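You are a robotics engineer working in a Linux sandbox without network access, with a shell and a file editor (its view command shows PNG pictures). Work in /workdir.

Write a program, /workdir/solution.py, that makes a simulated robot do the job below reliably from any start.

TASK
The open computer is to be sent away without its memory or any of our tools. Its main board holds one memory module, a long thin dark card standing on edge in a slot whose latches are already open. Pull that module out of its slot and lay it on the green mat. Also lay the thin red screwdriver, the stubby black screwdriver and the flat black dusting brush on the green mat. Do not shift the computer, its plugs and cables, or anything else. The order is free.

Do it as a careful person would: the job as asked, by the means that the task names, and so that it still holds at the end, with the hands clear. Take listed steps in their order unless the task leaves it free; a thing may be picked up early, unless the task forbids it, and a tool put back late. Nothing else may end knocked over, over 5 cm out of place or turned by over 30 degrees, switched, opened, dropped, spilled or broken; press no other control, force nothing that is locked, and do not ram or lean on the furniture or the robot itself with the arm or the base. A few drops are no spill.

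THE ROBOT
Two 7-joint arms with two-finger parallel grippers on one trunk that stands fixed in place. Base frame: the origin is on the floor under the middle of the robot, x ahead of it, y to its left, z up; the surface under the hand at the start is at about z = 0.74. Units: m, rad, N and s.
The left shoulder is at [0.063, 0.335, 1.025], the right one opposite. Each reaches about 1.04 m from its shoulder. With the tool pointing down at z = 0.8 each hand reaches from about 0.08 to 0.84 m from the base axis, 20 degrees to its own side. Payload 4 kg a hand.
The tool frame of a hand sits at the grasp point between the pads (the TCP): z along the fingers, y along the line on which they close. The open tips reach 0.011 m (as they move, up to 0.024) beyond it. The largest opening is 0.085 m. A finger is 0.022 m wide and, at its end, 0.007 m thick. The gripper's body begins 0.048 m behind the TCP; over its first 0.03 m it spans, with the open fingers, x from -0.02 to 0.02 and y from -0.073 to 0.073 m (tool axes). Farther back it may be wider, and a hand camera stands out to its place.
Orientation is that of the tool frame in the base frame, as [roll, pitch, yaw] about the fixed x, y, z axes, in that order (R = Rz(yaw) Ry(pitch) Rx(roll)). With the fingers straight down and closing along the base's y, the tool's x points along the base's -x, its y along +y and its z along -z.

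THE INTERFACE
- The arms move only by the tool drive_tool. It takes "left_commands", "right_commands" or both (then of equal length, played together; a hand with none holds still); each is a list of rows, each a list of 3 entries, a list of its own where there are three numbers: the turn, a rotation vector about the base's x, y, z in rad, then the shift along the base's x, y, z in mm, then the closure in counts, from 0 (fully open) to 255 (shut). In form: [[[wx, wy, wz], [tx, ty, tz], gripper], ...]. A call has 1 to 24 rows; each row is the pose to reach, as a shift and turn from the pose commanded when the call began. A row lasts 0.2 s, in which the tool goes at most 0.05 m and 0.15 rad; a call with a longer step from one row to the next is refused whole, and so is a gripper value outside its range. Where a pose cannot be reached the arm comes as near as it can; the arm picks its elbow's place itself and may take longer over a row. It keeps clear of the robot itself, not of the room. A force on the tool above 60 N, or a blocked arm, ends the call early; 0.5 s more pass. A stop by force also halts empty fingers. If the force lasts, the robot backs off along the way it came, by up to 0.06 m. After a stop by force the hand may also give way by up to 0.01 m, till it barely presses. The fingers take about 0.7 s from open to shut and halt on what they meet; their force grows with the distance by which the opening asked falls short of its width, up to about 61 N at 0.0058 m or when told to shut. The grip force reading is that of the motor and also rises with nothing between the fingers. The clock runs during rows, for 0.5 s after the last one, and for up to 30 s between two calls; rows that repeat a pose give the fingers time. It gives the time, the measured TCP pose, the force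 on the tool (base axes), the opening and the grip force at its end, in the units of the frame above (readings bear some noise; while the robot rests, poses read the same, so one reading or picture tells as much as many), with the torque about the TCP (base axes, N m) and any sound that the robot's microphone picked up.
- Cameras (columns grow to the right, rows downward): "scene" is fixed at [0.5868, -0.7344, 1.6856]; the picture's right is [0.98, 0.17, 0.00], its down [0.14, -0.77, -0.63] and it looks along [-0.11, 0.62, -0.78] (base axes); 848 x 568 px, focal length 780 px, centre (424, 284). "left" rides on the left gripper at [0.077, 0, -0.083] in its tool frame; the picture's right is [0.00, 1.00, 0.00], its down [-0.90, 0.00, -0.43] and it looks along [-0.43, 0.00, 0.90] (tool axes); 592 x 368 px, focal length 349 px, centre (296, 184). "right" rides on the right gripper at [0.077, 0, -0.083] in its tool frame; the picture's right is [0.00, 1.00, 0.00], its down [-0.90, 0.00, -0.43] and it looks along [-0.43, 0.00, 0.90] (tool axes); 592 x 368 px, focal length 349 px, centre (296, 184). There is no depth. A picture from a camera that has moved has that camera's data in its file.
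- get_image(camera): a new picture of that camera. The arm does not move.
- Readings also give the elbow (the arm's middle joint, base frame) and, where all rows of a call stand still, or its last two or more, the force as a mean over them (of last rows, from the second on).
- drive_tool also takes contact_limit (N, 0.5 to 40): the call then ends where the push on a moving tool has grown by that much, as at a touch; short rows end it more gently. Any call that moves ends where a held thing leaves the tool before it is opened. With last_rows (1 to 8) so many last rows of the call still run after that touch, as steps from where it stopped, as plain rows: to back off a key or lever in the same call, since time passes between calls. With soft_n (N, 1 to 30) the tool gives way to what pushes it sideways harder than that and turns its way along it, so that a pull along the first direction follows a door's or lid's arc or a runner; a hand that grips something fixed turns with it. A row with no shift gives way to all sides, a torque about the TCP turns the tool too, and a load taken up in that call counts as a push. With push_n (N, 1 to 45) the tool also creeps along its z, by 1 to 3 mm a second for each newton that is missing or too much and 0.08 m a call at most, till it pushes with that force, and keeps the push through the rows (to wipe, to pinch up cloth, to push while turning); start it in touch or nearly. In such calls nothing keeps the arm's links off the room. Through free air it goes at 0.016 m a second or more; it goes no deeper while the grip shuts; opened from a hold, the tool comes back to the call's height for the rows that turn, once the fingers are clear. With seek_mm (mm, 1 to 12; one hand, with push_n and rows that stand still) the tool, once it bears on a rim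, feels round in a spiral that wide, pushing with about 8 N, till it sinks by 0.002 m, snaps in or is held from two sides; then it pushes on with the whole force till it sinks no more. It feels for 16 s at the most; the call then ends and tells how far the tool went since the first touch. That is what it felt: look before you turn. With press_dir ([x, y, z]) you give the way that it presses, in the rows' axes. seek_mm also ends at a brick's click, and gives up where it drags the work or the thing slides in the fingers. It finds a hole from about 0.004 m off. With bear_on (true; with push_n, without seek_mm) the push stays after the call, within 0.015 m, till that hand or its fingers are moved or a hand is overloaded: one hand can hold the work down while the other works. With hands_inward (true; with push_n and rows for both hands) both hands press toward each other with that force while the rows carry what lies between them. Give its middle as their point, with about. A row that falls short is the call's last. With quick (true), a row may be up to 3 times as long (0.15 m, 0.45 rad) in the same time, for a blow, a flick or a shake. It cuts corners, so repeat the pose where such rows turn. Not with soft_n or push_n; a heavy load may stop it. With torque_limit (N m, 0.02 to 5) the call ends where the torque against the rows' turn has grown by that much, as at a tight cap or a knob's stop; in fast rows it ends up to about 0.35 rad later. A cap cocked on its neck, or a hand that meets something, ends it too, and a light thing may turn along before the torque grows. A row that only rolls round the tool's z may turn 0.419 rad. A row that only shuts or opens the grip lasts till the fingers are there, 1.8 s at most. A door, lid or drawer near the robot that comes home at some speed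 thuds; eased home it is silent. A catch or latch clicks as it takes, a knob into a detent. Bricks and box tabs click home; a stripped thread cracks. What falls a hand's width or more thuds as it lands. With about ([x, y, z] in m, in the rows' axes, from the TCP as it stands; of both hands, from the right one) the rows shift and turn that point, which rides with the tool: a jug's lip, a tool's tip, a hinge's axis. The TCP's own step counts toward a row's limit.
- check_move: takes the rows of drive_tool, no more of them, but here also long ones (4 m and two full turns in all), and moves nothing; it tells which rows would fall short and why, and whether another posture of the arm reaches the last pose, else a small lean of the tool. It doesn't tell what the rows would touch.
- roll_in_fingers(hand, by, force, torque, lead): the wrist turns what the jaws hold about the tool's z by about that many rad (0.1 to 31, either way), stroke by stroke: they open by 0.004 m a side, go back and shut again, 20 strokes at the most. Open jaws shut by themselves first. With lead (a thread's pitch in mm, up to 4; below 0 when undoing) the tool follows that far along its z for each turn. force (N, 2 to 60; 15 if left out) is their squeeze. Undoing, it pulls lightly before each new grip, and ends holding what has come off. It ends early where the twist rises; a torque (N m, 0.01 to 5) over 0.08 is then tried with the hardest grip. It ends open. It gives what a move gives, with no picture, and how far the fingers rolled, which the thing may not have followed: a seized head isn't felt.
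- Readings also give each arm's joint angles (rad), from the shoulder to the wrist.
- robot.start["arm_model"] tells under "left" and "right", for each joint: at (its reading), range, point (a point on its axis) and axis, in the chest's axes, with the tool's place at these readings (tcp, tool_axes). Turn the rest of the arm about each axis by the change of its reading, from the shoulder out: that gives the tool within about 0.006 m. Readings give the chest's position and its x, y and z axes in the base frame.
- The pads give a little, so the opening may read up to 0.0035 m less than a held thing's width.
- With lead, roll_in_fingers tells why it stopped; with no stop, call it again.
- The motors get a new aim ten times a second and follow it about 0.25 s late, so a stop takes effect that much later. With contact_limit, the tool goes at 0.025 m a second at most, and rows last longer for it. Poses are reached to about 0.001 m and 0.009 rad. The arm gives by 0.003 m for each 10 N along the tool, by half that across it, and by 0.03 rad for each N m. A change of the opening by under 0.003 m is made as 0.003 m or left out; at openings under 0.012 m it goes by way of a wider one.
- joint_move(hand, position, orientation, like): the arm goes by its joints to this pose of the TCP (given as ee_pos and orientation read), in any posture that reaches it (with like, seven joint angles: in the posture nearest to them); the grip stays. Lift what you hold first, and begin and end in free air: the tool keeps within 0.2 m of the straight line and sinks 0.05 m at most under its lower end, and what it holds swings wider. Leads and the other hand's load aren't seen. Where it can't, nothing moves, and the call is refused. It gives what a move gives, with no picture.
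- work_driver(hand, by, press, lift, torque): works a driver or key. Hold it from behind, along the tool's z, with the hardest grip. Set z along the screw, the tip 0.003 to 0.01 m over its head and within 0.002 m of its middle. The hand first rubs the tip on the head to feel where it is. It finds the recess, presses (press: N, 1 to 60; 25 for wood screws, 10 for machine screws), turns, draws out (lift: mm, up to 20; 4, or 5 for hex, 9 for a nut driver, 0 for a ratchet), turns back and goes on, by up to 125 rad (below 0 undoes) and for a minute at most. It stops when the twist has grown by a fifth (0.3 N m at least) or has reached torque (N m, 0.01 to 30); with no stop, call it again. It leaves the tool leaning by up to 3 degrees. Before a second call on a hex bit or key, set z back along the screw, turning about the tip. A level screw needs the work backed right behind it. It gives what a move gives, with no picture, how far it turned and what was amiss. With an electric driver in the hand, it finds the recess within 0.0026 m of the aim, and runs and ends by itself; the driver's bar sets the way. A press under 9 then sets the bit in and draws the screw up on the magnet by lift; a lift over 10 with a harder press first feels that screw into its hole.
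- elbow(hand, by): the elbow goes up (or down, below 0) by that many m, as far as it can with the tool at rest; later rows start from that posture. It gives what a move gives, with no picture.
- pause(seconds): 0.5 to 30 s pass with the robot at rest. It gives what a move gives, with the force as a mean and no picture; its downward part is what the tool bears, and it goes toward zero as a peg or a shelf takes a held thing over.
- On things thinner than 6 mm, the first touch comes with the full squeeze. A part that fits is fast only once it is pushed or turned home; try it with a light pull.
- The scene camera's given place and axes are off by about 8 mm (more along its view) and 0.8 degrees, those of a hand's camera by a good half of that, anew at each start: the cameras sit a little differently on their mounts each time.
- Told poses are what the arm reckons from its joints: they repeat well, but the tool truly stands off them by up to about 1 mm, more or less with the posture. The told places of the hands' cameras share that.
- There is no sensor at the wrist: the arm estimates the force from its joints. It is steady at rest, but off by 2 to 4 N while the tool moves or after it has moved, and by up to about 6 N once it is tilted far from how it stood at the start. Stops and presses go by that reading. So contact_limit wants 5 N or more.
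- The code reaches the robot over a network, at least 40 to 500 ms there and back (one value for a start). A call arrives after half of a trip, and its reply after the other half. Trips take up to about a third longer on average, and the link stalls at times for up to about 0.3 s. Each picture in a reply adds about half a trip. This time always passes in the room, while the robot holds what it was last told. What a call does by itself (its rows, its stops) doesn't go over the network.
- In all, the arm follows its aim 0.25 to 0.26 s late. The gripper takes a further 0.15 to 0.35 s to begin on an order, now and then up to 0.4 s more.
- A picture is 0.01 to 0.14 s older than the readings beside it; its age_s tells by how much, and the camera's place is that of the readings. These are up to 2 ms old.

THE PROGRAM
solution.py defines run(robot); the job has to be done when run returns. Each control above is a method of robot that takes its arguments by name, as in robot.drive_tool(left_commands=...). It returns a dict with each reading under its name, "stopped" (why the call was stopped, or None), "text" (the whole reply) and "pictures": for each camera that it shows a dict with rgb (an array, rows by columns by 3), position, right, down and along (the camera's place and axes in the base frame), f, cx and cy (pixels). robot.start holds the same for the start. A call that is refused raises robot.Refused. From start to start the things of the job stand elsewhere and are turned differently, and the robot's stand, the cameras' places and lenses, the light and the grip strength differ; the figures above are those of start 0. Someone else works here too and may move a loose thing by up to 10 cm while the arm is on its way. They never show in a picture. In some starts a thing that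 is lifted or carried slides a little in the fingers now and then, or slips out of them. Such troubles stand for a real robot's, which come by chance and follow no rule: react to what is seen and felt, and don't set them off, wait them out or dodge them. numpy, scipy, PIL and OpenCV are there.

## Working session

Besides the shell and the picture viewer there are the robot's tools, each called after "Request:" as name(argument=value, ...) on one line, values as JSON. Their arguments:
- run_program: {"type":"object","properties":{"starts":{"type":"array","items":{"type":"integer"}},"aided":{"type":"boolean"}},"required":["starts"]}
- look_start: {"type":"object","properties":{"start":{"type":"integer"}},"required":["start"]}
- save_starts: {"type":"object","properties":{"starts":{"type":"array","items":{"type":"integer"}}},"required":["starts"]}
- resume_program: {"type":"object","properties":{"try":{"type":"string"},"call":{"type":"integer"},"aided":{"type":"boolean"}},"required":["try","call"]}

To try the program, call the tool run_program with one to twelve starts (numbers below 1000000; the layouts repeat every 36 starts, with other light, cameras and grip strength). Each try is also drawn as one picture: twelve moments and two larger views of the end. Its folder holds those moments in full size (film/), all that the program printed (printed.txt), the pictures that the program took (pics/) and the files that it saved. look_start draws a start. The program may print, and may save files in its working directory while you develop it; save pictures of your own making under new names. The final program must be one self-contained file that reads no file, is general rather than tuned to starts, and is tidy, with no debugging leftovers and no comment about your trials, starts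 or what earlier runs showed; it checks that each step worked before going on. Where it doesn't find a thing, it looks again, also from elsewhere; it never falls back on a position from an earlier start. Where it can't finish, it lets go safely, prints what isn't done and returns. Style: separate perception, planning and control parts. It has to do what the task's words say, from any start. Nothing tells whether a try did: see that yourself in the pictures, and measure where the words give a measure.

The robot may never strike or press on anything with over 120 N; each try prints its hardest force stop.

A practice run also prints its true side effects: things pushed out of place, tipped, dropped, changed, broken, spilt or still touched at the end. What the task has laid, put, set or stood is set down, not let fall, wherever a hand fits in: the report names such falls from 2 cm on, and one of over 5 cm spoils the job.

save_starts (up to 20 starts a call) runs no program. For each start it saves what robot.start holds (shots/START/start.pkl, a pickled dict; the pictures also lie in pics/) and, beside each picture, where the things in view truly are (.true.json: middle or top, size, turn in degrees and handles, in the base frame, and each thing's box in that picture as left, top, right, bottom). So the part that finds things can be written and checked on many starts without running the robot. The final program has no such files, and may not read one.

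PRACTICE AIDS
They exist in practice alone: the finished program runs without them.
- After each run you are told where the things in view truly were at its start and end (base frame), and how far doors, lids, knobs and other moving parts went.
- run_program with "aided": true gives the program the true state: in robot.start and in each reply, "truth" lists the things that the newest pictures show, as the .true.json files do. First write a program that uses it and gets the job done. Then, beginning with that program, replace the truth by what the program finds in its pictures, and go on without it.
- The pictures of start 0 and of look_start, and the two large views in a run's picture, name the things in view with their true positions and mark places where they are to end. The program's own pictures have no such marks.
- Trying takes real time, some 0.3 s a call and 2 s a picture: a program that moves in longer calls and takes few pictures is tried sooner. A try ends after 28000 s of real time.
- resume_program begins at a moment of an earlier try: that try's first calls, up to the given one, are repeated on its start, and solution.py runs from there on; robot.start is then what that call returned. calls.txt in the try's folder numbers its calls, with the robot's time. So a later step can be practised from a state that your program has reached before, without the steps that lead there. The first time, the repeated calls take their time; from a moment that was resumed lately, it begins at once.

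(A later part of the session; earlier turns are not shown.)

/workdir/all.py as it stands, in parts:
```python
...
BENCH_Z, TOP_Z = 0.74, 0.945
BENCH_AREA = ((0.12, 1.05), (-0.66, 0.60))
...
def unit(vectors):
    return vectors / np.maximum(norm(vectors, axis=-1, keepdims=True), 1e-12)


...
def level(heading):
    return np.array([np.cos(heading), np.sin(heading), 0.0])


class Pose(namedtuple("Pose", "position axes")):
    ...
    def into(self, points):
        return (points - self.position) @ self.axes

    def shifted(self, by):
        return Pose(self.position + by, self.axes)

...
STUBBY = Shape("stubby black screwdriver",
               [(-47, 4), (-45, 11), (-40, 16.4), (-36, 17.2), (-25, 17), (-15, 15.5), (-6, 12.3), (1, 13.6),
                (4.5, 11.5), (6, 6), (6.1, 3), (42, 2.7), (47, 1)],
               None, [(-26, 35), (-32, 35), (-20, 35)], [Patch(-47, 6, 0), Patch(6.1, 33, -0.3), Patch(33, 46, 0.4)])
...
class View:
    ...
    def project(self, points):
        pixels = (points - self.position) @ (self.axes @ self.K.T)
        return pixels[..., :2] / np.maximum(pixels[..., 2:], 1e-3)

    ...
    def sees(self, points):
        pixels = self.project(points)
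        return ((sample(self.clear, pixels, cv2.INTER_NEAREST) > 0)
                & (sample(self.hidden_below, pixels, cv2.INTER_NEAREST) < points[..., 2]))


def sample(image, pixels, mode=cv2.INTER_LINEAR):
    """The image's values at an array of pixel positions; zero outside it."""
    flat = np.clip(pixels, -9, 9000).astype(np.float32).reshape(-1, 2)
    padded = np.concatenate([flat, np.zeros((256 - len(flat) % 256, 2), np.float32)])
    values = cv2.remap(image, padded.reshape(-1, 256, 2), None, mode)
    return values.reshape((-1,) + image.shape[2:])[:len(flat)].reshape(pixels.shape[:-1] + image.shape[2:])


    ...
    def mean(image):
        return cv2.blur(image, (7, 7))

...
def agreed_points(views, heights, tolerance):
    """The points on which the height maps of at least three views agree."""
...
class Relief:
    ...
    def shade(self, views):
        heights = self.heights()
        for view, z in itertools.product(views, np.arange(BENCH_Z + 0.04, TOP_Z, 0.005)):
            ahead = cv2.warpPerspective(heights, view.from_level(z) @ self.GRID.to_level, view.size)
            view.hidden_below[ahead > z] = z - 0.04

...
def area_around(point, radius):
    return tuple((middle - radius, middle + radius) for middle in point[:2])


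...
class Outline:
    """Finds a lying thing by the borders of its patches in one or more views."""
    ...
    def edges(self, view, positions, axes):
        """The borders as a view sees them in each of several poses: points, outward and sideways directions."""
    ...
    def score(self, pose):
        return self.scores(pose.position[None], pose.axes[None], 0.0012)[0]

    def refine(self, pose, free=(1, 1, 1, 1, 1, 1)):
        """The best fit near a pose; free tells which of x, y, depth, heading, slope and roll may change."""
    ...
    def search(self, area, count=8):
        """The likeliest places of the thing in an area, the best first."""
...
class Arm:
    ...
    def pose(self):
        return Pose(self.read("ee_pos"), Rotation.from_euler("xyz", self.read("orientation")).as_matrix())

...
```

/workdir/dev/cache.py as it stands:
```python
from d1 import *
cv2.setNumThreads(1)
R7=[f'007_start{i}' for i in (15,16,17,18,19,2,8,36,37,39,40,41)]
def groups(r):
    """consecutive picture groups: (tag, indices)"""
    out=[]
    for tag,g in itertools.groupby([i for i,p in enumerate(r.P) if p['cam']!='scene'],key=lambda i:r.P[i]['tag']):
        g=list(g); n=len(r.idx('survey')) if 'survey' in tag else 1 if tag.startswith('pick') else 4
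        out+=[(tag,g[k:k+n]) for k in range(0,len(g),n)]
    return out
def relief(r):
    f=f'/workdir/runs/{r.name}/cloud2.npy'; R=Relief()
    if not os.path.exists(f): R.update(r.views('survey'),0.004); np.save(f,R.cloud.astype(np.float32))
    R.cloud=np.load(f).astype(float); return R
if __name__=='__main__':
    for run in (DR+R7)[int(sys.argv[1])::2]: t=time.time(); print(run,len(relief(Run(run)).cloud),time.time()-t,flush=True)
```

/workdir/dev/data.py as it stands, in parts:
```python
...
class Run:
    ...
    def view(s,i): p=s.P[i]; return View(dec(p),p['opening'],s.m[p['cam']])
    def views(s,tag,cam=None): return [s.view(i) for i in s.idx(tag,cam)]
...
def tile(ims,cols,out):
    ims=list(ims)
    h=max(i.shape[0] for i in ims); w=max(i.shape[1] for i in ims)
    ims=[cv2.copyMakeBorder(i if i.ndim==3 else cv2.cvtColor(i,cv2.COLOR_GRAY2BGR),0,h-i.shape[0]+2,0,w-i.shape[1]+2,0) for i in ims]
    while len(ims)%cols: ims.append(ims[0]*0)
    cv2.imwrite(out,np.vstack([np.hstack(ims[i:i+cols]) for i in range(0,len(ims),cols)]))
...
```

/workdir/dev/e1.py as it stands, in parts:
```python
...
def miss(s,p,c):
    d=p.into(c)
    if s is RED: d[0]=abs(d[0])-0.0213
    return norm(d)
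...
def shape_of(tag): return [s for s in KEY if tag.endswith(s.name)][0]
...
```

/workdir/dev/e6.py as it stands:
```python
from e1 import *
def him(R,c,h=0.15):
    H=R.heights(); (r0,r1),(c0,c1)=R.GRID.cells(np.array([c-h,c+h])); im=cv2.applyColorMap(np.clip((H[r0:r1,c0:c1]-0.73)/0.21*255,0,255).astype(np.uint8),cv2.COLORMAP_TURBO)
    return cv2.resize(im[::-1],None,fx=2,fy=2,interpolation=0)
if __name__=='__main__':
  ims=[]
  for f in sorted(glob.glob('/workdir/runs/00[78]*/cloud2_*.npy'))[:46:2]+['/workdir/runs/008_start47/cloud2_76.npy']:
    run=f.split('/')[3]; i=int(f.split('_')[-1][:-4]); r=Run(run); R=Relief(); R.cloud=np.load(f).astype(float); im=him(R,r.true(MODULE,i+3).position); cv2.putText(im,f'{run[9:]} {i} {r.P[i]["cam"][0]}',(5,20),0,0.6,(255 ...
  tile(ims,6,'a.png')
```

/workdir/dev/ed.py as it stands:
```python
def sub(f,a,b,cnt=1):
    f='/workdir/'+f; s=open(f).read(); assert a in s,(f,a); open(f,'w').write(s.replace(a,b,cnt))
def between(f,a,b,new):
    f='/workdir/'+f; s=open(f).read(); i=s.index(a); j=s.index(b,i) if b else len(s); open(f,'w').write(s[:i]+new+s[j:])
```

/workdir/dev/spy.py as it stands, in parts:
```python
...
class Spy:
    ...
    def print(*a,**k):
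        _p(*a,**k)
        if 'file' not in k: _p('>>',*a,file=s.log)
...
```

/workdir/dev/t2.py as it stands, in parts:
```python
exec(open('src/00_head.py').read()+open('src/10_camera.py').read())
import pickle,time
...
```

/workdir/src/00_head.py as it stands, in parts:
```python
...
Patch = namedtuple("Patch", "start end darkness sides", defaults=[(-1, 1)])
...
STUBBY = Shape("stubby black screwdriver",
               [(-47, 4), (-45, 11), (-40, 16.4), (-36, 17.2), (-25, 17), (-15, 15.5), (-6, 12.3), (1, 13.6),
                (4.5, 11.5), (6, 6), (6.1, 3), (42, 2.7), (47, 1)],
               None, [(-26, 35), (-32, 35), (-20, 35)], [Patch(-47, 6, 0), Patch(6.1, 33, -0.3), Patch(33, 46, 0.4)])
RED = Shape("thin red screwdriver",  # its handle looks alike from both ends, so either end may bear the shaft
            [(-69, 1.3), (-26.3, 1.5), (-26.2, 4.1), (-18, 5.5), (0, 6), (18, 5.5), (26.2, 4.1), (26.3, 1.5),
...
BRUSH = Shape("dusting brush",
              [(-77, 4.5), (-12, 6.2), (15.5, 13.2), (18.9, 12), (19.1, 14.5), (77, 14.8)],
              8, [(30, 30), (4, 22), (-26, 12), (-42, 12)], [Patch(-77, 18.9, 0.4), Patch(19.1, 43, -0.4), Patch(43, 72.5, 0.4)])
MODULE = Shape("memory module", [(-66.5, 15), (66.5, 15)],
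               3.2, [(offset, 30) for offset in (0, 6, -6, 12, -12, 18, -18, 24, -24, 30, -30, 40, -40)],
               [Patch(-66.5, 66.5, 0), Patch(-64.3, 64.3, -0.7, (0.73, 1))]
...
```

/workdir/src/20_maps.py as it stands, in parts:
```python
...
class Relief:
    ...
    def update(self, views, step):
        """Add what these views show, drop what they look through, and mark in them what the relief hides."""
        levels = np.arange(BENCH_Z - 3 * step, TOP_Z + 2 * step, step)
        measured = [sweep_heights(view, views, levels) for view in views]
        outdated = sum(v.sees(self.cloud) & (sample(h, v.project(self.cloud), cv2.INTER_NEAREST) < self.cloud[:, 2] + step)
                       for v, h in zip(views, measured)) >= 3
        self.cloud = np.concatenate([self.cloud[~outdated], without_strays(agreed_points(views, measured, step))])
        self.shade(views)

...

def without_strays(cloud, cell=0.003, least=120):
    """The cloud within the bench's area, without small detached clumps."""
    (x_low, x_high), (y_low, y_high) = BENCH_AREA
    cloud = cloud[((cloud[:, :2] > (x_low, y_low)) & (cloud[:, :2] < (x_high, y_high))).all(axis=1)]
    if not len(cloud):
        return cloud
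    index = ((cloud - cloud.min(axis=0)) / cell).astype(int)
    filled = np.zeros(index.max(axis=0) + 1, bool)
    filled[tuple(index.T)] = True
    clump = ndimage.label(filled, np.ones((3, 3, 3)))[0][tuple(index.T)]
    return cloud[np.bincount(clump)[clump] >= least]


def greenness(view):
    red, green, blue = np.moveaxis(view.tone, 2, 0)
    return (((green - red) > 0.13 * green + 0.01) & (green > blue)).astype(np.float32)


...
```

View /workdir/dev/a.png

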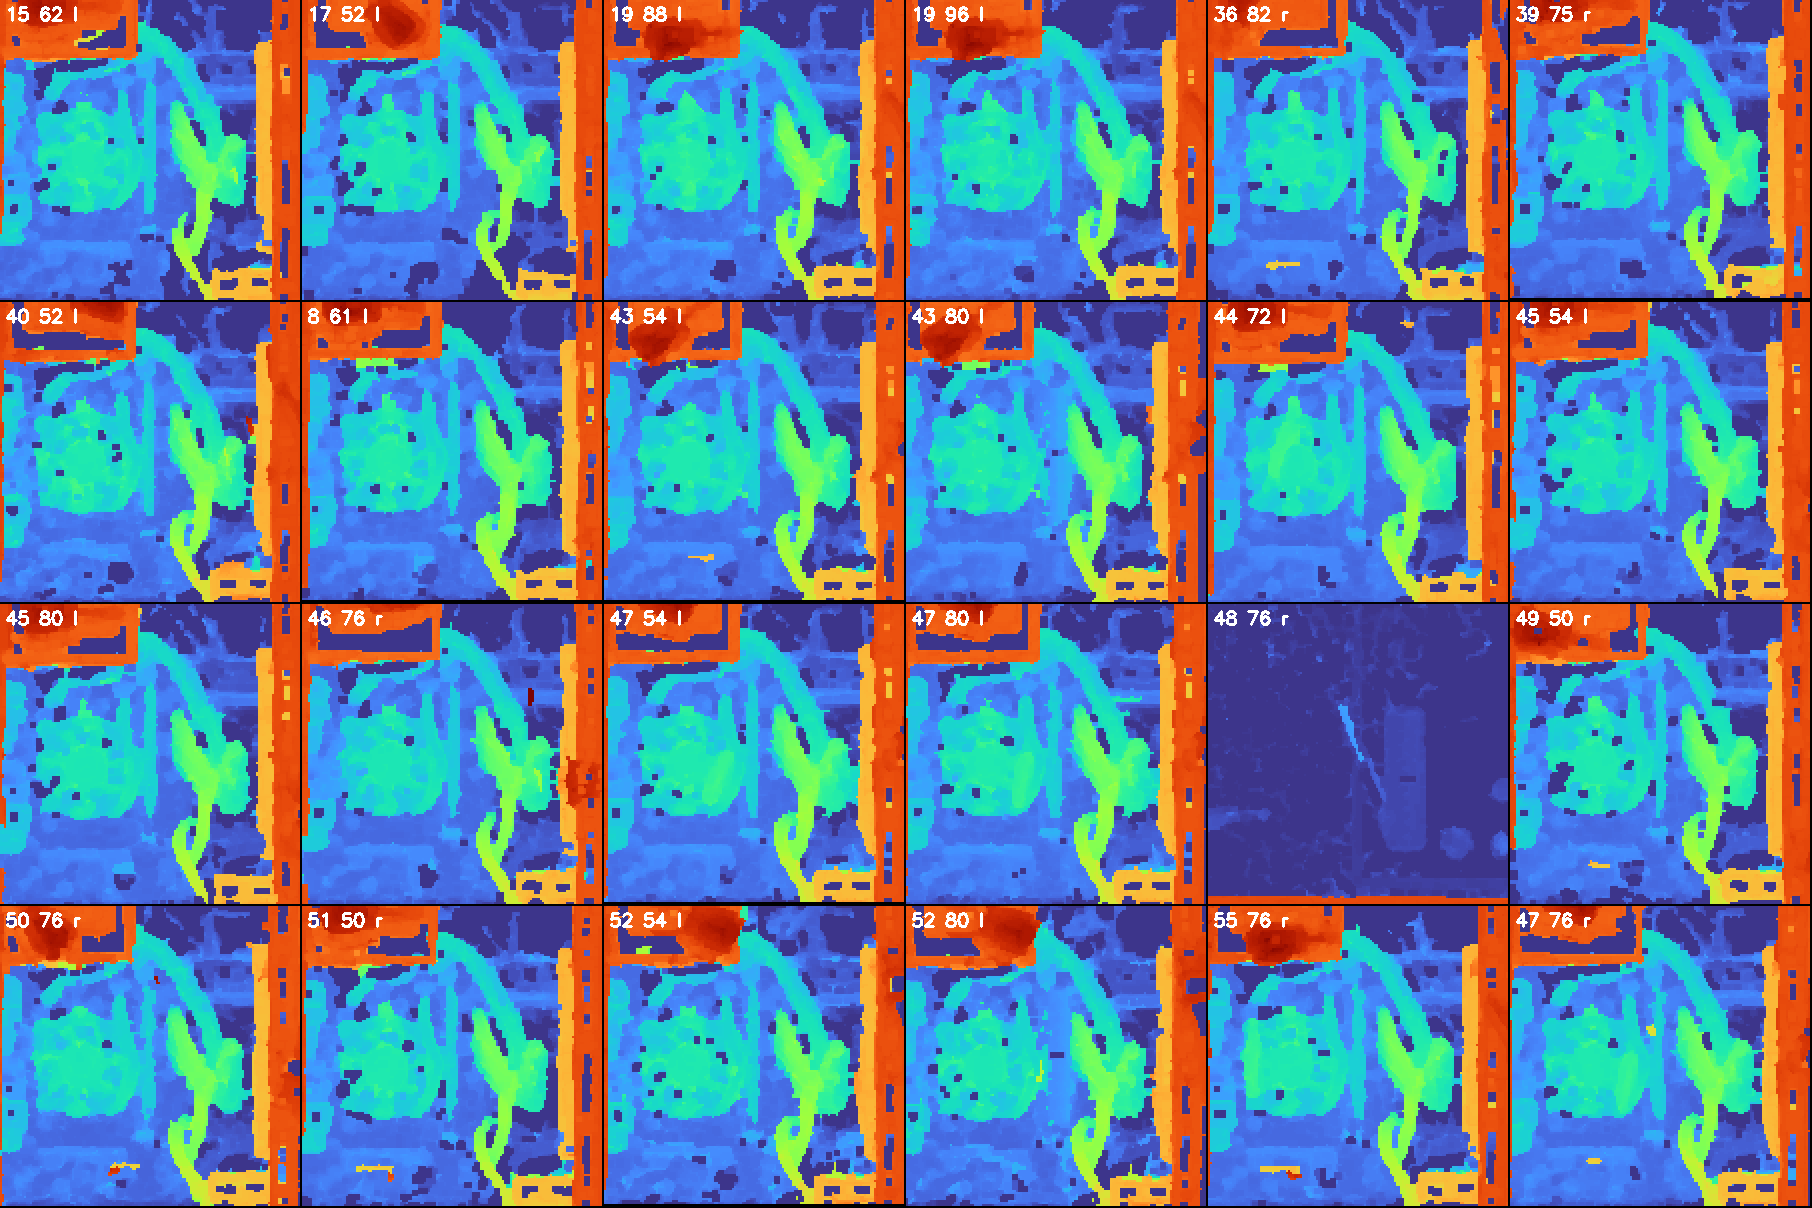

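```bash
cd /workdir/dev; python - <<'E'
from ed import *
f='src/20_maps.py'
sub(f,"np.concatenate([self.cloud[~outdated], without_strays(agreed_points(views, measured, step))])","without_strays(np.concatenate([self.cloud[~outdated], agreed_points(views, measured, step)]))")
between(f,'def without_strays','def greenness','''def without_strays(cloud, cell=0.003):
    """The cloud within the bench's area, without detached clumps; the higher one floats, the larger it has to be."""
    (x_low, x_high), (y_low, y_high) = BENCH_AREA
    cloud = cloud[((cloud[:, :2] > (x_low, y_low)) & (cloud[:, :2] < (x_high, y_high))).all(axis=1)]
    if not len(cloud):
        return cloud
    index = ((cloud - cloud.min(axis=0)) / cell).astype(int)
    filled = np.zeros(index.max(axis=0) + 1, bool)
    filled[tuple(index.T)] = True
    clumps = ndimage.label(filled, np.ones((3, 3, 3)))[0]
    sizes = np.bincount(clumps[filled])[clumps[tuple(index.T)]]
    return cloud[sizes > 20 + 600 * (cloud[:, 2] - BENCH_Z)]


''')
sub('dev/e6.py',"R.cloud=np.load(f).astype(float)","R.cloud=without_strays(np.load(f).astype(float))")
E
python e6.py
cat > e7.py <<'E'
from e1 import *
rng=np.random.default_rng(0)
def conf(o,pose):
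    fit=o.refine(pose,free=(1,1,0,1,0,0)); vis=o.views[0].sees(o.edges(o.views[0],pose.position[None],pose.axes[None])[0]).mean(); sh=pose.into(fit.pose.position)*1000
    return vis,fit.score/max(vis,0.01),sh
for run in R7[int(sys.argv[1])::2]:
    r=Run(run); last=None
    for tag,I in groups(r):
        if tag.startswith('close'): last=I; pose=None
        if tag.startswith('pick'):
            s=shape_of(tag); c=np.array(r.truths[last[-1]][KEY[s]]['centre'])
            if pose is None: pose=Outline(s,[r.view(i) for i in last]).search(area_around(c,0.06),2)[0].pose
            o=Outline(s,[r.view(I[0])]); v,sc,sh=conf(o,pose); N=[]
            for k in range(4):
                v2,s2,h2=conf(o,pose.shifted(rng.uniform(0.012,0.05)*level(rng.uniform(0,6.3)))); N.append(s2 if abs(h2[0])<8 and abs(h2[1])<4 and v2>0.2 else 0)
            print(s.name[:6],run[9:],I[0],f'mv{1000*norm(c-r.truths[I[0]][KEY[s]]["centre"]):.0f} v{v:.2f} s{sc:.2f} {sh[0]:.1f} {sh[1]:.1f} neg{max(N):.2f}',flush=True)
E
./par e7.py | sort | paste - - -
```

```text
dustin 15 22 mv0 v0.86 s0.80 -1.7 -0.1 neg0.00	dustin 15 23 mv0 v0.87 s0.79 -1.5 0.0 neg0.43	dustin 16 26 mv0 v1.00 s0.82 -2.6 -0.4 neg0.13
dustin 16 27 mv59 v1.00 s0.17 -5.9 -11.6 neg0.29	dustin 16 36 mv0 v1.00 s0.80 -1.5 -0.2 neg0.00	dustin 16 37 mv0 v1.00 s0.76 -1.3 -0.7 neg0.15
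dustin 17 22 mv0 v0.92 s0.75 0.0 -0.2 neg0.11	dustin 17 23 mv0 v0.72 s0.76 0.7 -0.4 neg0.17	dustin 18 22 mv0 v0.91 s0.82 0.1 0.3 neg0.19
dustin 18 23 mv0 v0.85 s0.84 -0.0 0.1 neg0.17	dustin 19 22 mv0 v1.00 s0.75 -0.3 0.5 neg0.20	dustin 19 23 mv0 v0.81 s0.78 -0.2 0.0 neg0.22
dustin 2 26 mv0 v0.91 s0.80 0.2 -0.1 neg0.14	dustin 2 27 mv0 v0.87 s0.79 -0.6 0.2 neg0.22	dustin 36 22 mv0 v0.83 s0.75 0.7 -0.1 neg0.00
dustin 36 23 mv0 v0.88 s0.74 0.9 -0.3 neg0.29	dustin 37 26 mv0 v1.00 s0.84 2.1 0.6 neg0.00	dustin 37 27 mv0 v0.90 s0.80 2.4 0.3 neg0.26
dustin 39 22 mv31 v1.00 s0.31 6.9 6.2 neg0.02	dustin 39 27 mv0 v1.00 s0.79 0.3 1.0 neg0.07	dustin 39 28 mv0 v0.73 s0.85 -0.3 0.9 neg0.27
dustin 40 22 mv0 v1.00 s0.79 1.3 -1.4 neg0.28	dustin 40 23 mv0 v0.79 s0.79 1.4 -1.8 neg0.18	dustin 41 22 mv0 v0.93 s0.88 -1.1 -0.4 neg0.20
dustin 41 23 mv0 v0.88 s0.88 -1.3 -0.3 neg0.00	dustin 8 22 mv50 v0.93 s0.28 16.4 -4.5 neg0.18	dustin 8 31 mv0 v0.85 s0.81 -1.1 -0.2 neg0.20
dustin 8 32 mv0 v0.90 s0.80 -0.3 0.2 neg0.00	stubby 15 40 mv0 v1.00 s0.57 1.7 0.2 neg0.37	stubby 15 41 mv0 v0.86 s0.44 -4.1 -1.6 neg0.41
stubby 16 46 mv0 v1.00 s0.47 -0.8 0.6 neg0.25	stubby 16 47 mv0 v0.84 s0.45 -2.6 -3.6 neg0.54	stubby 17 36 mv0 v1.00 s0.54 0.6 -0.3 neg0.17
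stubby 17 37 mv0 v0.76 s0.46 -2.9 -0.2 neg0.36	stubby 18 36 mv0 v1.00 s0.57 -0.5 -0.2 neg0.29	stubby 18 37 mv0 v1.00 s0.32 -5.1 0.5 neg0.29
stubby 2 36 mv33 v1.00 s0.28 -1.4 -4.6 neg0.24	stubby 2 41 mv0 v1.00 s0.57 -3.5 -1.1 neg0.31	stubby 2 42 mv0 v1.00 s0.43 -4.5 -0.8 neg0.30
stubby 36 36 mv0 v1.00 s0.59 0.4 -0.5 neg0.20	stubby 36 37 mv0 v1.00 s0.55 0.1 -0.2 neg0.25	stubby 37 36 mv0 v1.00 s0.53 0.0 0.1 neg0.25
stubby 37 37 mv0 v1.00 s0.45 -4.7 -0.7 neg0.22	stubby 39 41 mv0 v1.00 s0.59 0.4 -1.3 neg0.00	stubby 39 42 mv0 v1.00 s0.45 -5.5 -3.8 neg0.31
stubby 40 36 mv0 v1.00 s0.54 -0.3 -0.3 neg0.29	stubby 40 37 mv0 v1.00 s0.48 0.8 0.2 neg0.00	stubby 41 36 mv0 v1.00 s0.61 -3.1 0.4 neg0.18
stubby 41 37 mv0 v1.00 s0.54 -2.2 -0.2 neg0.26	stubby 8 45 mv0 v1.00 s0.52 -4.0 0.5 neg0.31	stubby 8 46 mv0 v1.00 s0.43 -5.3 0.3 neg0.22
thin r 15 50 mv0 v1.00 s0.71 1.4 -0.0 neg0.00	thin r 15 51 mv1 v1.00 s0.77 1.4 0.0 neg0.04	thin r 15 56 mv0 v0.88 s0.76 0.5 0.1 neg0.00
thin r 15 57 mv0 v1.00 s0.76 0.5 0.3 neg0.02	thin r 16 56 mv0 v1.00 s0.71 0.2 -0.7 neg0.00	thin r 16 57 mv0 v1.00 s0.73 0.2 -0.8 neg0.00
thin r 17 46 mv0 v1.00 s0.65 -0.1 0.1 neg0.00	thin r 17 47 mv0 v1.00 s0.74 0.0 0.3 neg0.04	thin r 18 46 mv0 v1.00 s0.67 -0.3 -0.5 neg0.00
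thin r 18 47 mv0 v1.00 s0.74 0.2 -0.3 neg0.01	thin r 19 82 mv0 v1.00 s0.64 -2.3 -0.4 neg0.45	thin r 19 83 mv0 v1.00 s0.73 -0.8 -0.5 neg0.00
thin r 2 51 mv0 v1.00 s0.69 0.0 0.1 neg0.00	thin r 2 52 mv0 v1.00 s0.76 0.1 0.3 neg0.00	thin r 36 76 mv0 v1.00 s0.67 0.2 0.0 neg0.00
thin r 36 77 mv0 v1.00 s0.75 0.3 0.2 neg0.00	thin r 37 46 mv0 v1.00 s0.74 -0.2 -0.3 neg0.00	thin r 37 47 mv0 v1.00 s0.78 -0.5 -0.5 neg0.00
thin r 39 51 mv0 v1.00 s0.68 0.5 -0.1 neg0.00	thin r 39 52 mv0 v1.00 s0.73 1.2 -0.3 neg0.00	thin r 40 46 mv0 v1.00 s0.66 -0.6 -0.5 neg0.00
thin r 40 47 mv0 v1.00 s0.74 -0.4 -0.4 neg0.01	thin r 41 46 mv0 v1.00 s0.70 -0.4 -0.2 neg0.00	thin r 41 47 mv0 v1.00 s0.76 -0.3 -0.3 neg0.00
thin r 8 55 mv0 v1.00 s0.70 0.0 0.5 neg0.00	thin r 8 56 mv0 v1.00 s0.78 0.1 0.8 neg0.00	
```

View /workdir/dev/a.png

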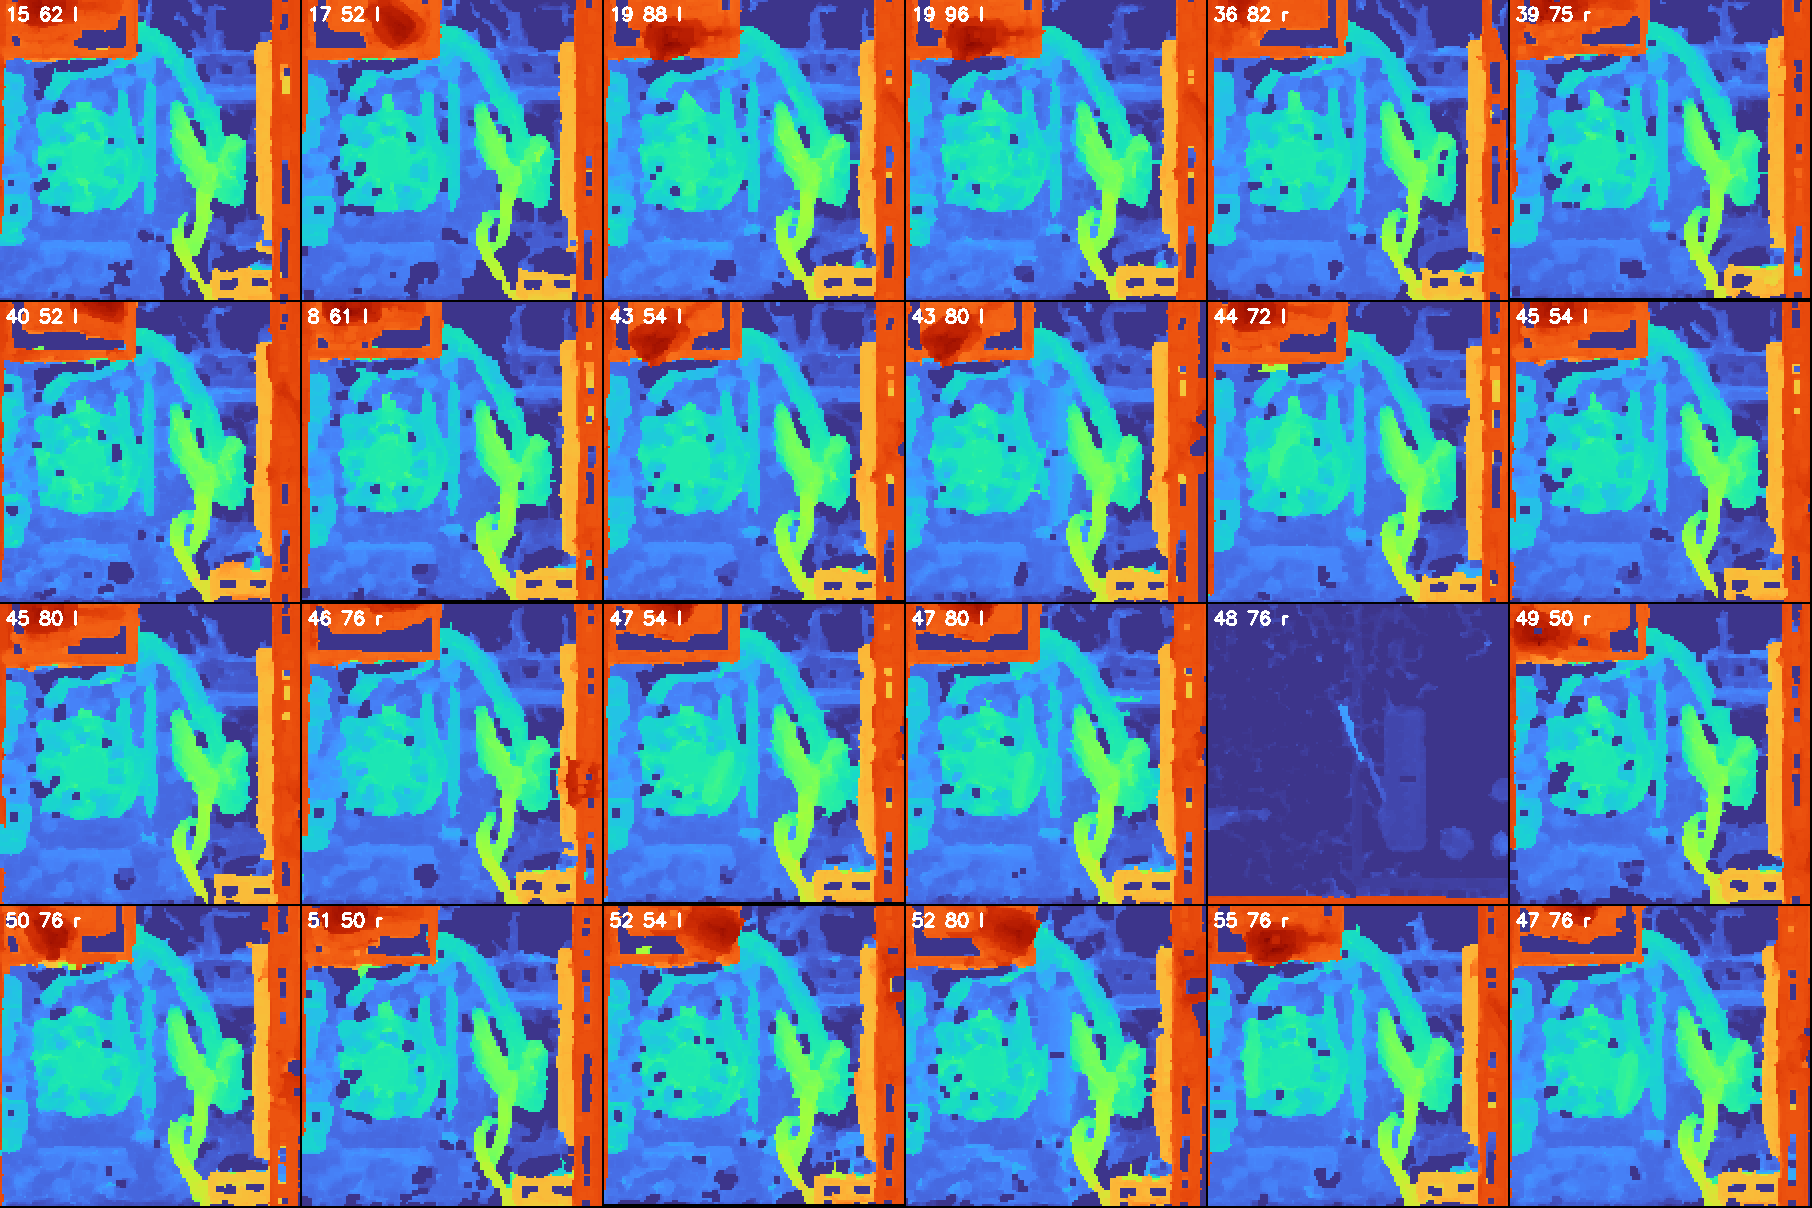

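```bash
cd /workdir/dev; python - <<'E'
from ed import *
f='src/30_find.py'
between(f,"            sight = (positions - view.position)[:, None]","            across = np.sqrt(1","""            sight = (positions - view.position)[:, None]
            across = unit(np.cross(along, sight))
            through = np.cross(along, across)
            grazing = self.spots.imag + self.tapers * ((sight * along).sum(axis=-1) + self.spots.real)
            lean = np.clip(-grazing / (sight * through).sum(axis=-1), -0.85, 0.85)[..., None]
""")
E
cat > e8.py <<'E'
from e2 import *
s=STUBBY; S=[]
for run in R7:
    r=Run(run)
    for tag,I in groups(r):
        if tag=='close '+s.name:
            c=np.array(r.truths[I[-1]][KEY[s]]['centre']); V=[r.view(i) for i in I]; F=Outline(s,V).search(area_around(c,0.06),2)
            if F and F[0].score>0.5: S.append((V,F[0].pose))
print(len(S))
a,b=np.meshgrid(np.arange(-0.06,0.06,0.0001),np.arange(0.025,-0.025,-0.0001)); acc=[0,0]
for V,p in S:
    for v in V:
        sight=unit(p.position-v.position)
        if abs(sight@p.axes[:,0])<0.12:
            ac=unit(np.cross(p.axes[:,0],sight)); P=p.position+a[...,None]*p.axes[:,0]+b[...,None]*ac
            if v.sees(P[::50,::50]).all():
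                im=sample(v.tone,v.project(P),cv2.INTER_CUBIC); g=np.hypot(*np.gradient(cv2.GaussianBlur(im.mean(2),(0,0),2))); acc[0]=acc[0]+im; acc[1]=acc[1]+g
ims=[(acc[0]/acc[0].max()*255).astype(np.uint8)[...,::-1].copy(),cv2.cvtColor((acc[1]/acc[1].max()*255).astype(np.uint8),cv2.COLOR_GRAY2BGR)]
for im in ims:
    cv2.polylines(im,[np.column_stack([600+s.stations*1e4,250-s.half_widths*1e4]).round().astype(np.int32)],False,(0,0,255))
    for x in range(0,1200,100): cv2.line(im,(x,0),(x,15),(0,255,255))
tile(ims,1,'a.png')
E
python e8.py
```

```text
32
```

View /workdir/dev/a.png

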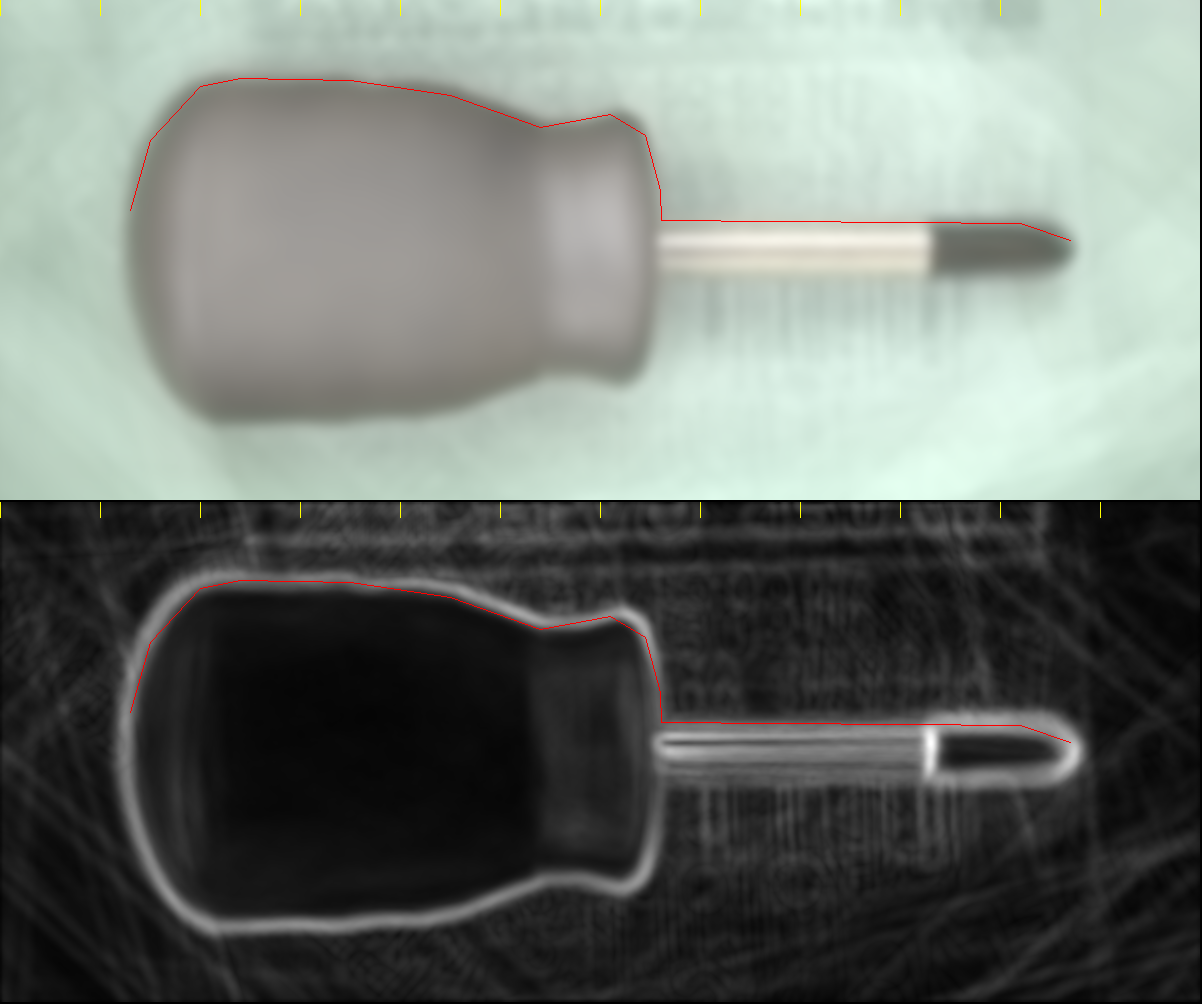

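```bash
cd /workdir/dev; python - <<'E'
from ed import *
f='src/00_head.py'
between(f,"               [(-47, 4)","RED = Shape","""               [(-47.5, 3), (-46.6, 8), (-44.8, 12.5), (-41.8, 16), (-38.5, 17.5), (-26, 17.2), (-15, 16.2), (-6, 12.8),
                (-2.5, 12.7), (2.5, 13.9), (4.5, 12.3), (5.8, 7), (5.9, 3.1), (43.5, 3.1), (47.5, 1)],
               None, [(-26, 35), (-32, 35), (-20, 35)],
               [Patch(-47.5, 5.8, 0.05), Patch(5.9, 33, -0.3), Patch(33, 47.5, 0.4)])
""")
sub(f,"30, -30, 40, -40)]","30, -30, 40, -40, 50, -50)]")
E
./par e7.py | grep stubby | sort | paste - - -
cat > e9.py <<'E'
from e1 import *
for run in DR[int(sys.argv[1])::2]:
    r=Run(run); R=relief(r); V0=r.views('survey'); R.shade(V0)
    for tag,I in groups(r):
        if not tag.startswith('fallen') or shape_of(tag) is BRUSH: continue
        s=shape_of(tag); V=[r.view(i) for i in I]; R.shade(V); c=np.array(r.truths[I[-1]][KEY[s]]['centre']); c0=np.array(r.truths[17][KEY[s]]['centre']); o=Outline(s,V0)
        for f in Outline(s,V).search(area_around(c,0.25),4):
            if f.score>0.38: print('T' if miss(s,f.pose,c)<0.01 else 'F',s.name[:4],run[9:],I[0],f'd{1000*norm(f.pose.position-c0):.0f} {f.score:.2f} {o.score(f.pose):.2f} {o.refine(f.pose,(1,1,1,0,0,0)).score:.2f}',flush=True)
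E
./par e9.py | sort | paste - - - -
```

```text
stubby 15 40 mv0 v1.00 s0.58 2.3 -0.5 neg0.31	stubby 15 41 mv0 v0.86 s0.44 -3.2 -0.7 neg0.38	stubby 16 46 mv0 v1.00 s0.53 2.3 0.2 neg0.15
stubby 16 47 mv0 v0.84 s0.48 1.7 -0.8 neg0.29	stubby 17 36 mv0 v1.00 s0.56 1.8 0.3 neg0.00	stubby 17 37 mv0 v0.75 s0.47 -4.1 -0.1 neg0.30
stubby 18 36 mv0 v1.00 s0.54 -1.1 -1.0 neg0.36	stubby 18 37 mv0 v1.00 s0.38 -0.6 -0.3 neg0.34	stubby 2 36 mv33 v1.00 s0.24 -0.4 -4.4 neg0.23
stubby 2 41 mv0 v1.00 s0.56 -4.3 0.4 neg0.21	stubby 2 42 mv0 v1.00 s0.46 -1.4 0.6 neg0.00	stubby 36 36 mv0 v1.00 s0.52 -2.0 -0.1 neg0.30
stubby 36 37 mv0 v1.00 s0.58 0.1 0.3 neg0.22	stubby 37 36 mv0 v1.00 s0.57 -0.3 0.3 neg0.25	stubby 37 37 mv0 v1.00 s0.42 -1.7 0.1 neg0.15
stubby 39 41 mv0 v1.00 s0.59 -0.2 -1.4 neg0.13	stubby 39 42 mv0 v1.00 s0.47 -0.6 -1.1 neg0.30	stubby 40 36 mv0 v1.00 s0.56 -1.7 0.1 neg0.29
stubby 40 37 mv0 v1.00 s0.44 -0.5 -0.5 neg0.16	stubby 41 36 mv0 v1.00 s0.61 -4.3 0.4 neg0.14	stubby 41 37 mv0 v1.00 s0.52 -5.0 -0.3 neg0.33
stubby 8 45 mv0 v1.00 s0.60 -1.6 0.1 neg0.32	stubby 8 46 mv0 v1.00 s0.44 0.0 0.4 neg0.22	
F memo 42 76 d101 0.38 -0.00 0.04	F memo 42 76 d302 0.42 0.38 0.42	F memo 42 76 d328 0.69 0.73 0.75	F memo 42 80 d101 0.41 0.00 0.05
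F memo 43 80 d32 0.39 0.04 0.12	F memo 48 76 d328 0.77 0.61 0.64	F memo 48 80 d327 0.75 0.48 0.64	F memo 49 72 d328 0.59 0.70 0.72
F memo 49 76 d328 0.61 0.71 0.72	F memo 51 72 d36 0.39 0.02 0.03	F memo 52 76 d30 0.43 0.06 0.08	F memo 52 80 d32 0.40 0.05 0.11
F stub 46 108 d89 0.38 0.21 0.27	F stub 47 108 d433 0.41 0.34 0.38	F stub 48 113 d70 0.41 -0.07 0.15	F stub 48 117 d72 0.39 -0.07 0.16
F stub 50 112 d447 0.39 0.35 0.39	F thin 44 42 d100 0.40 0.27 0.28	F thin 50 50 d202 0.39 0.00 0.00	T memo 42 76 d111 0.72 -0.00 0.04
T memo 42 80 d111 0.75 -0.00 0.04	T memo 43 76 d13 0.63 0.02 0.10	T memo 43 80 d12 0.64 0.02 0.10	T memo 49 72 d244 0.49 0.00 0.03
T memo 49 76 d243 0.49 0.00 0.04	T memo 51 72 d13 0.70 0.03 0.05	T memo 51 76 d14 0.67 0.03 0.05	T memo 52 76 d9 0.69 0.06 0.11
T memo 52 80 d10 0.70 0.05 0.11	T stub 42 108 d209 0.61 0.03 0.04	T stub 42 112 d209 0.63 0.02 0.04	T stub 43 108 d191 0.53 0.03 0.10
T stub 43 112 d191 0.53 0.01 0.10	T stub 45 108 d243 0.43 0.05 0.05	T stub 45 112 d244 0.46 0.03 0.05	T stub 46 108 d5 0.65 0.51 0.52
T stub 46 112 d3 0.67 0.44 0.52	T stub 47 108 d463 0.71 -0.02 0.07	T stub 47 112 d464 0.71 -0.01 0.07	T stub 48 113 d31 0.72 -0.06 0.08
T stub 48 117 d34 0.71 -0.05 0.22	T stub 50 108 d289 0.50 -0.01 0.09	T stub 52 108 d217 0.50 -0.00 0.10	T stub 52 112 d216 0.52 0.00 0.09
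T stub 55 108 d201 0.54 0.03 0.11	T stub 55 112 d198 0.55 0.02 0.11	T thin 42 46 d344 0.68 -0.00 0.00	T thin 42 50 d343 0.70 -0.00 0.00
T thin 43 46 d182 0.54 -0.00 0.00	T thin 43 50 d182 0.55 -0.00 0.00	T thin 44 42 d12 0.71 -0.10 -0.00	T thin 44 46 d11 0.74 -0.11 0.00
T thin 45 46 d65 0.47 0.00 -0.00	T thin 45 50 d66 0.52 0.00 0.00	T thin 46 46 d68 0.63 0.00 0.01	T thin 46 50 d67 0.63 -0.00 0.01
T thin 47 46 d43 0.70 -0.00 -0.00	T thin 47 50 d43 0.62 0.00 -0.00	T thin 48 46 d278 0.69 -0.00 -0.00	T thin 48 50 d277 0.66 0.00 0.00
T thin 49 42 d303 0.72 0.00 0.00	T thin 49 46 d303 0.71 -0.00 0.00	T thin 50 46 d207 0.45 0.00 0.00	T thin 52 42 d160 0.54 -0.00 0.00
T thin 52 46 d159 0.53 -0.00 0.01	T thin 55 46 d42 0.71 0.00 0.00	T thin 55 50 d44 0.72 0.00 -0.00	
```

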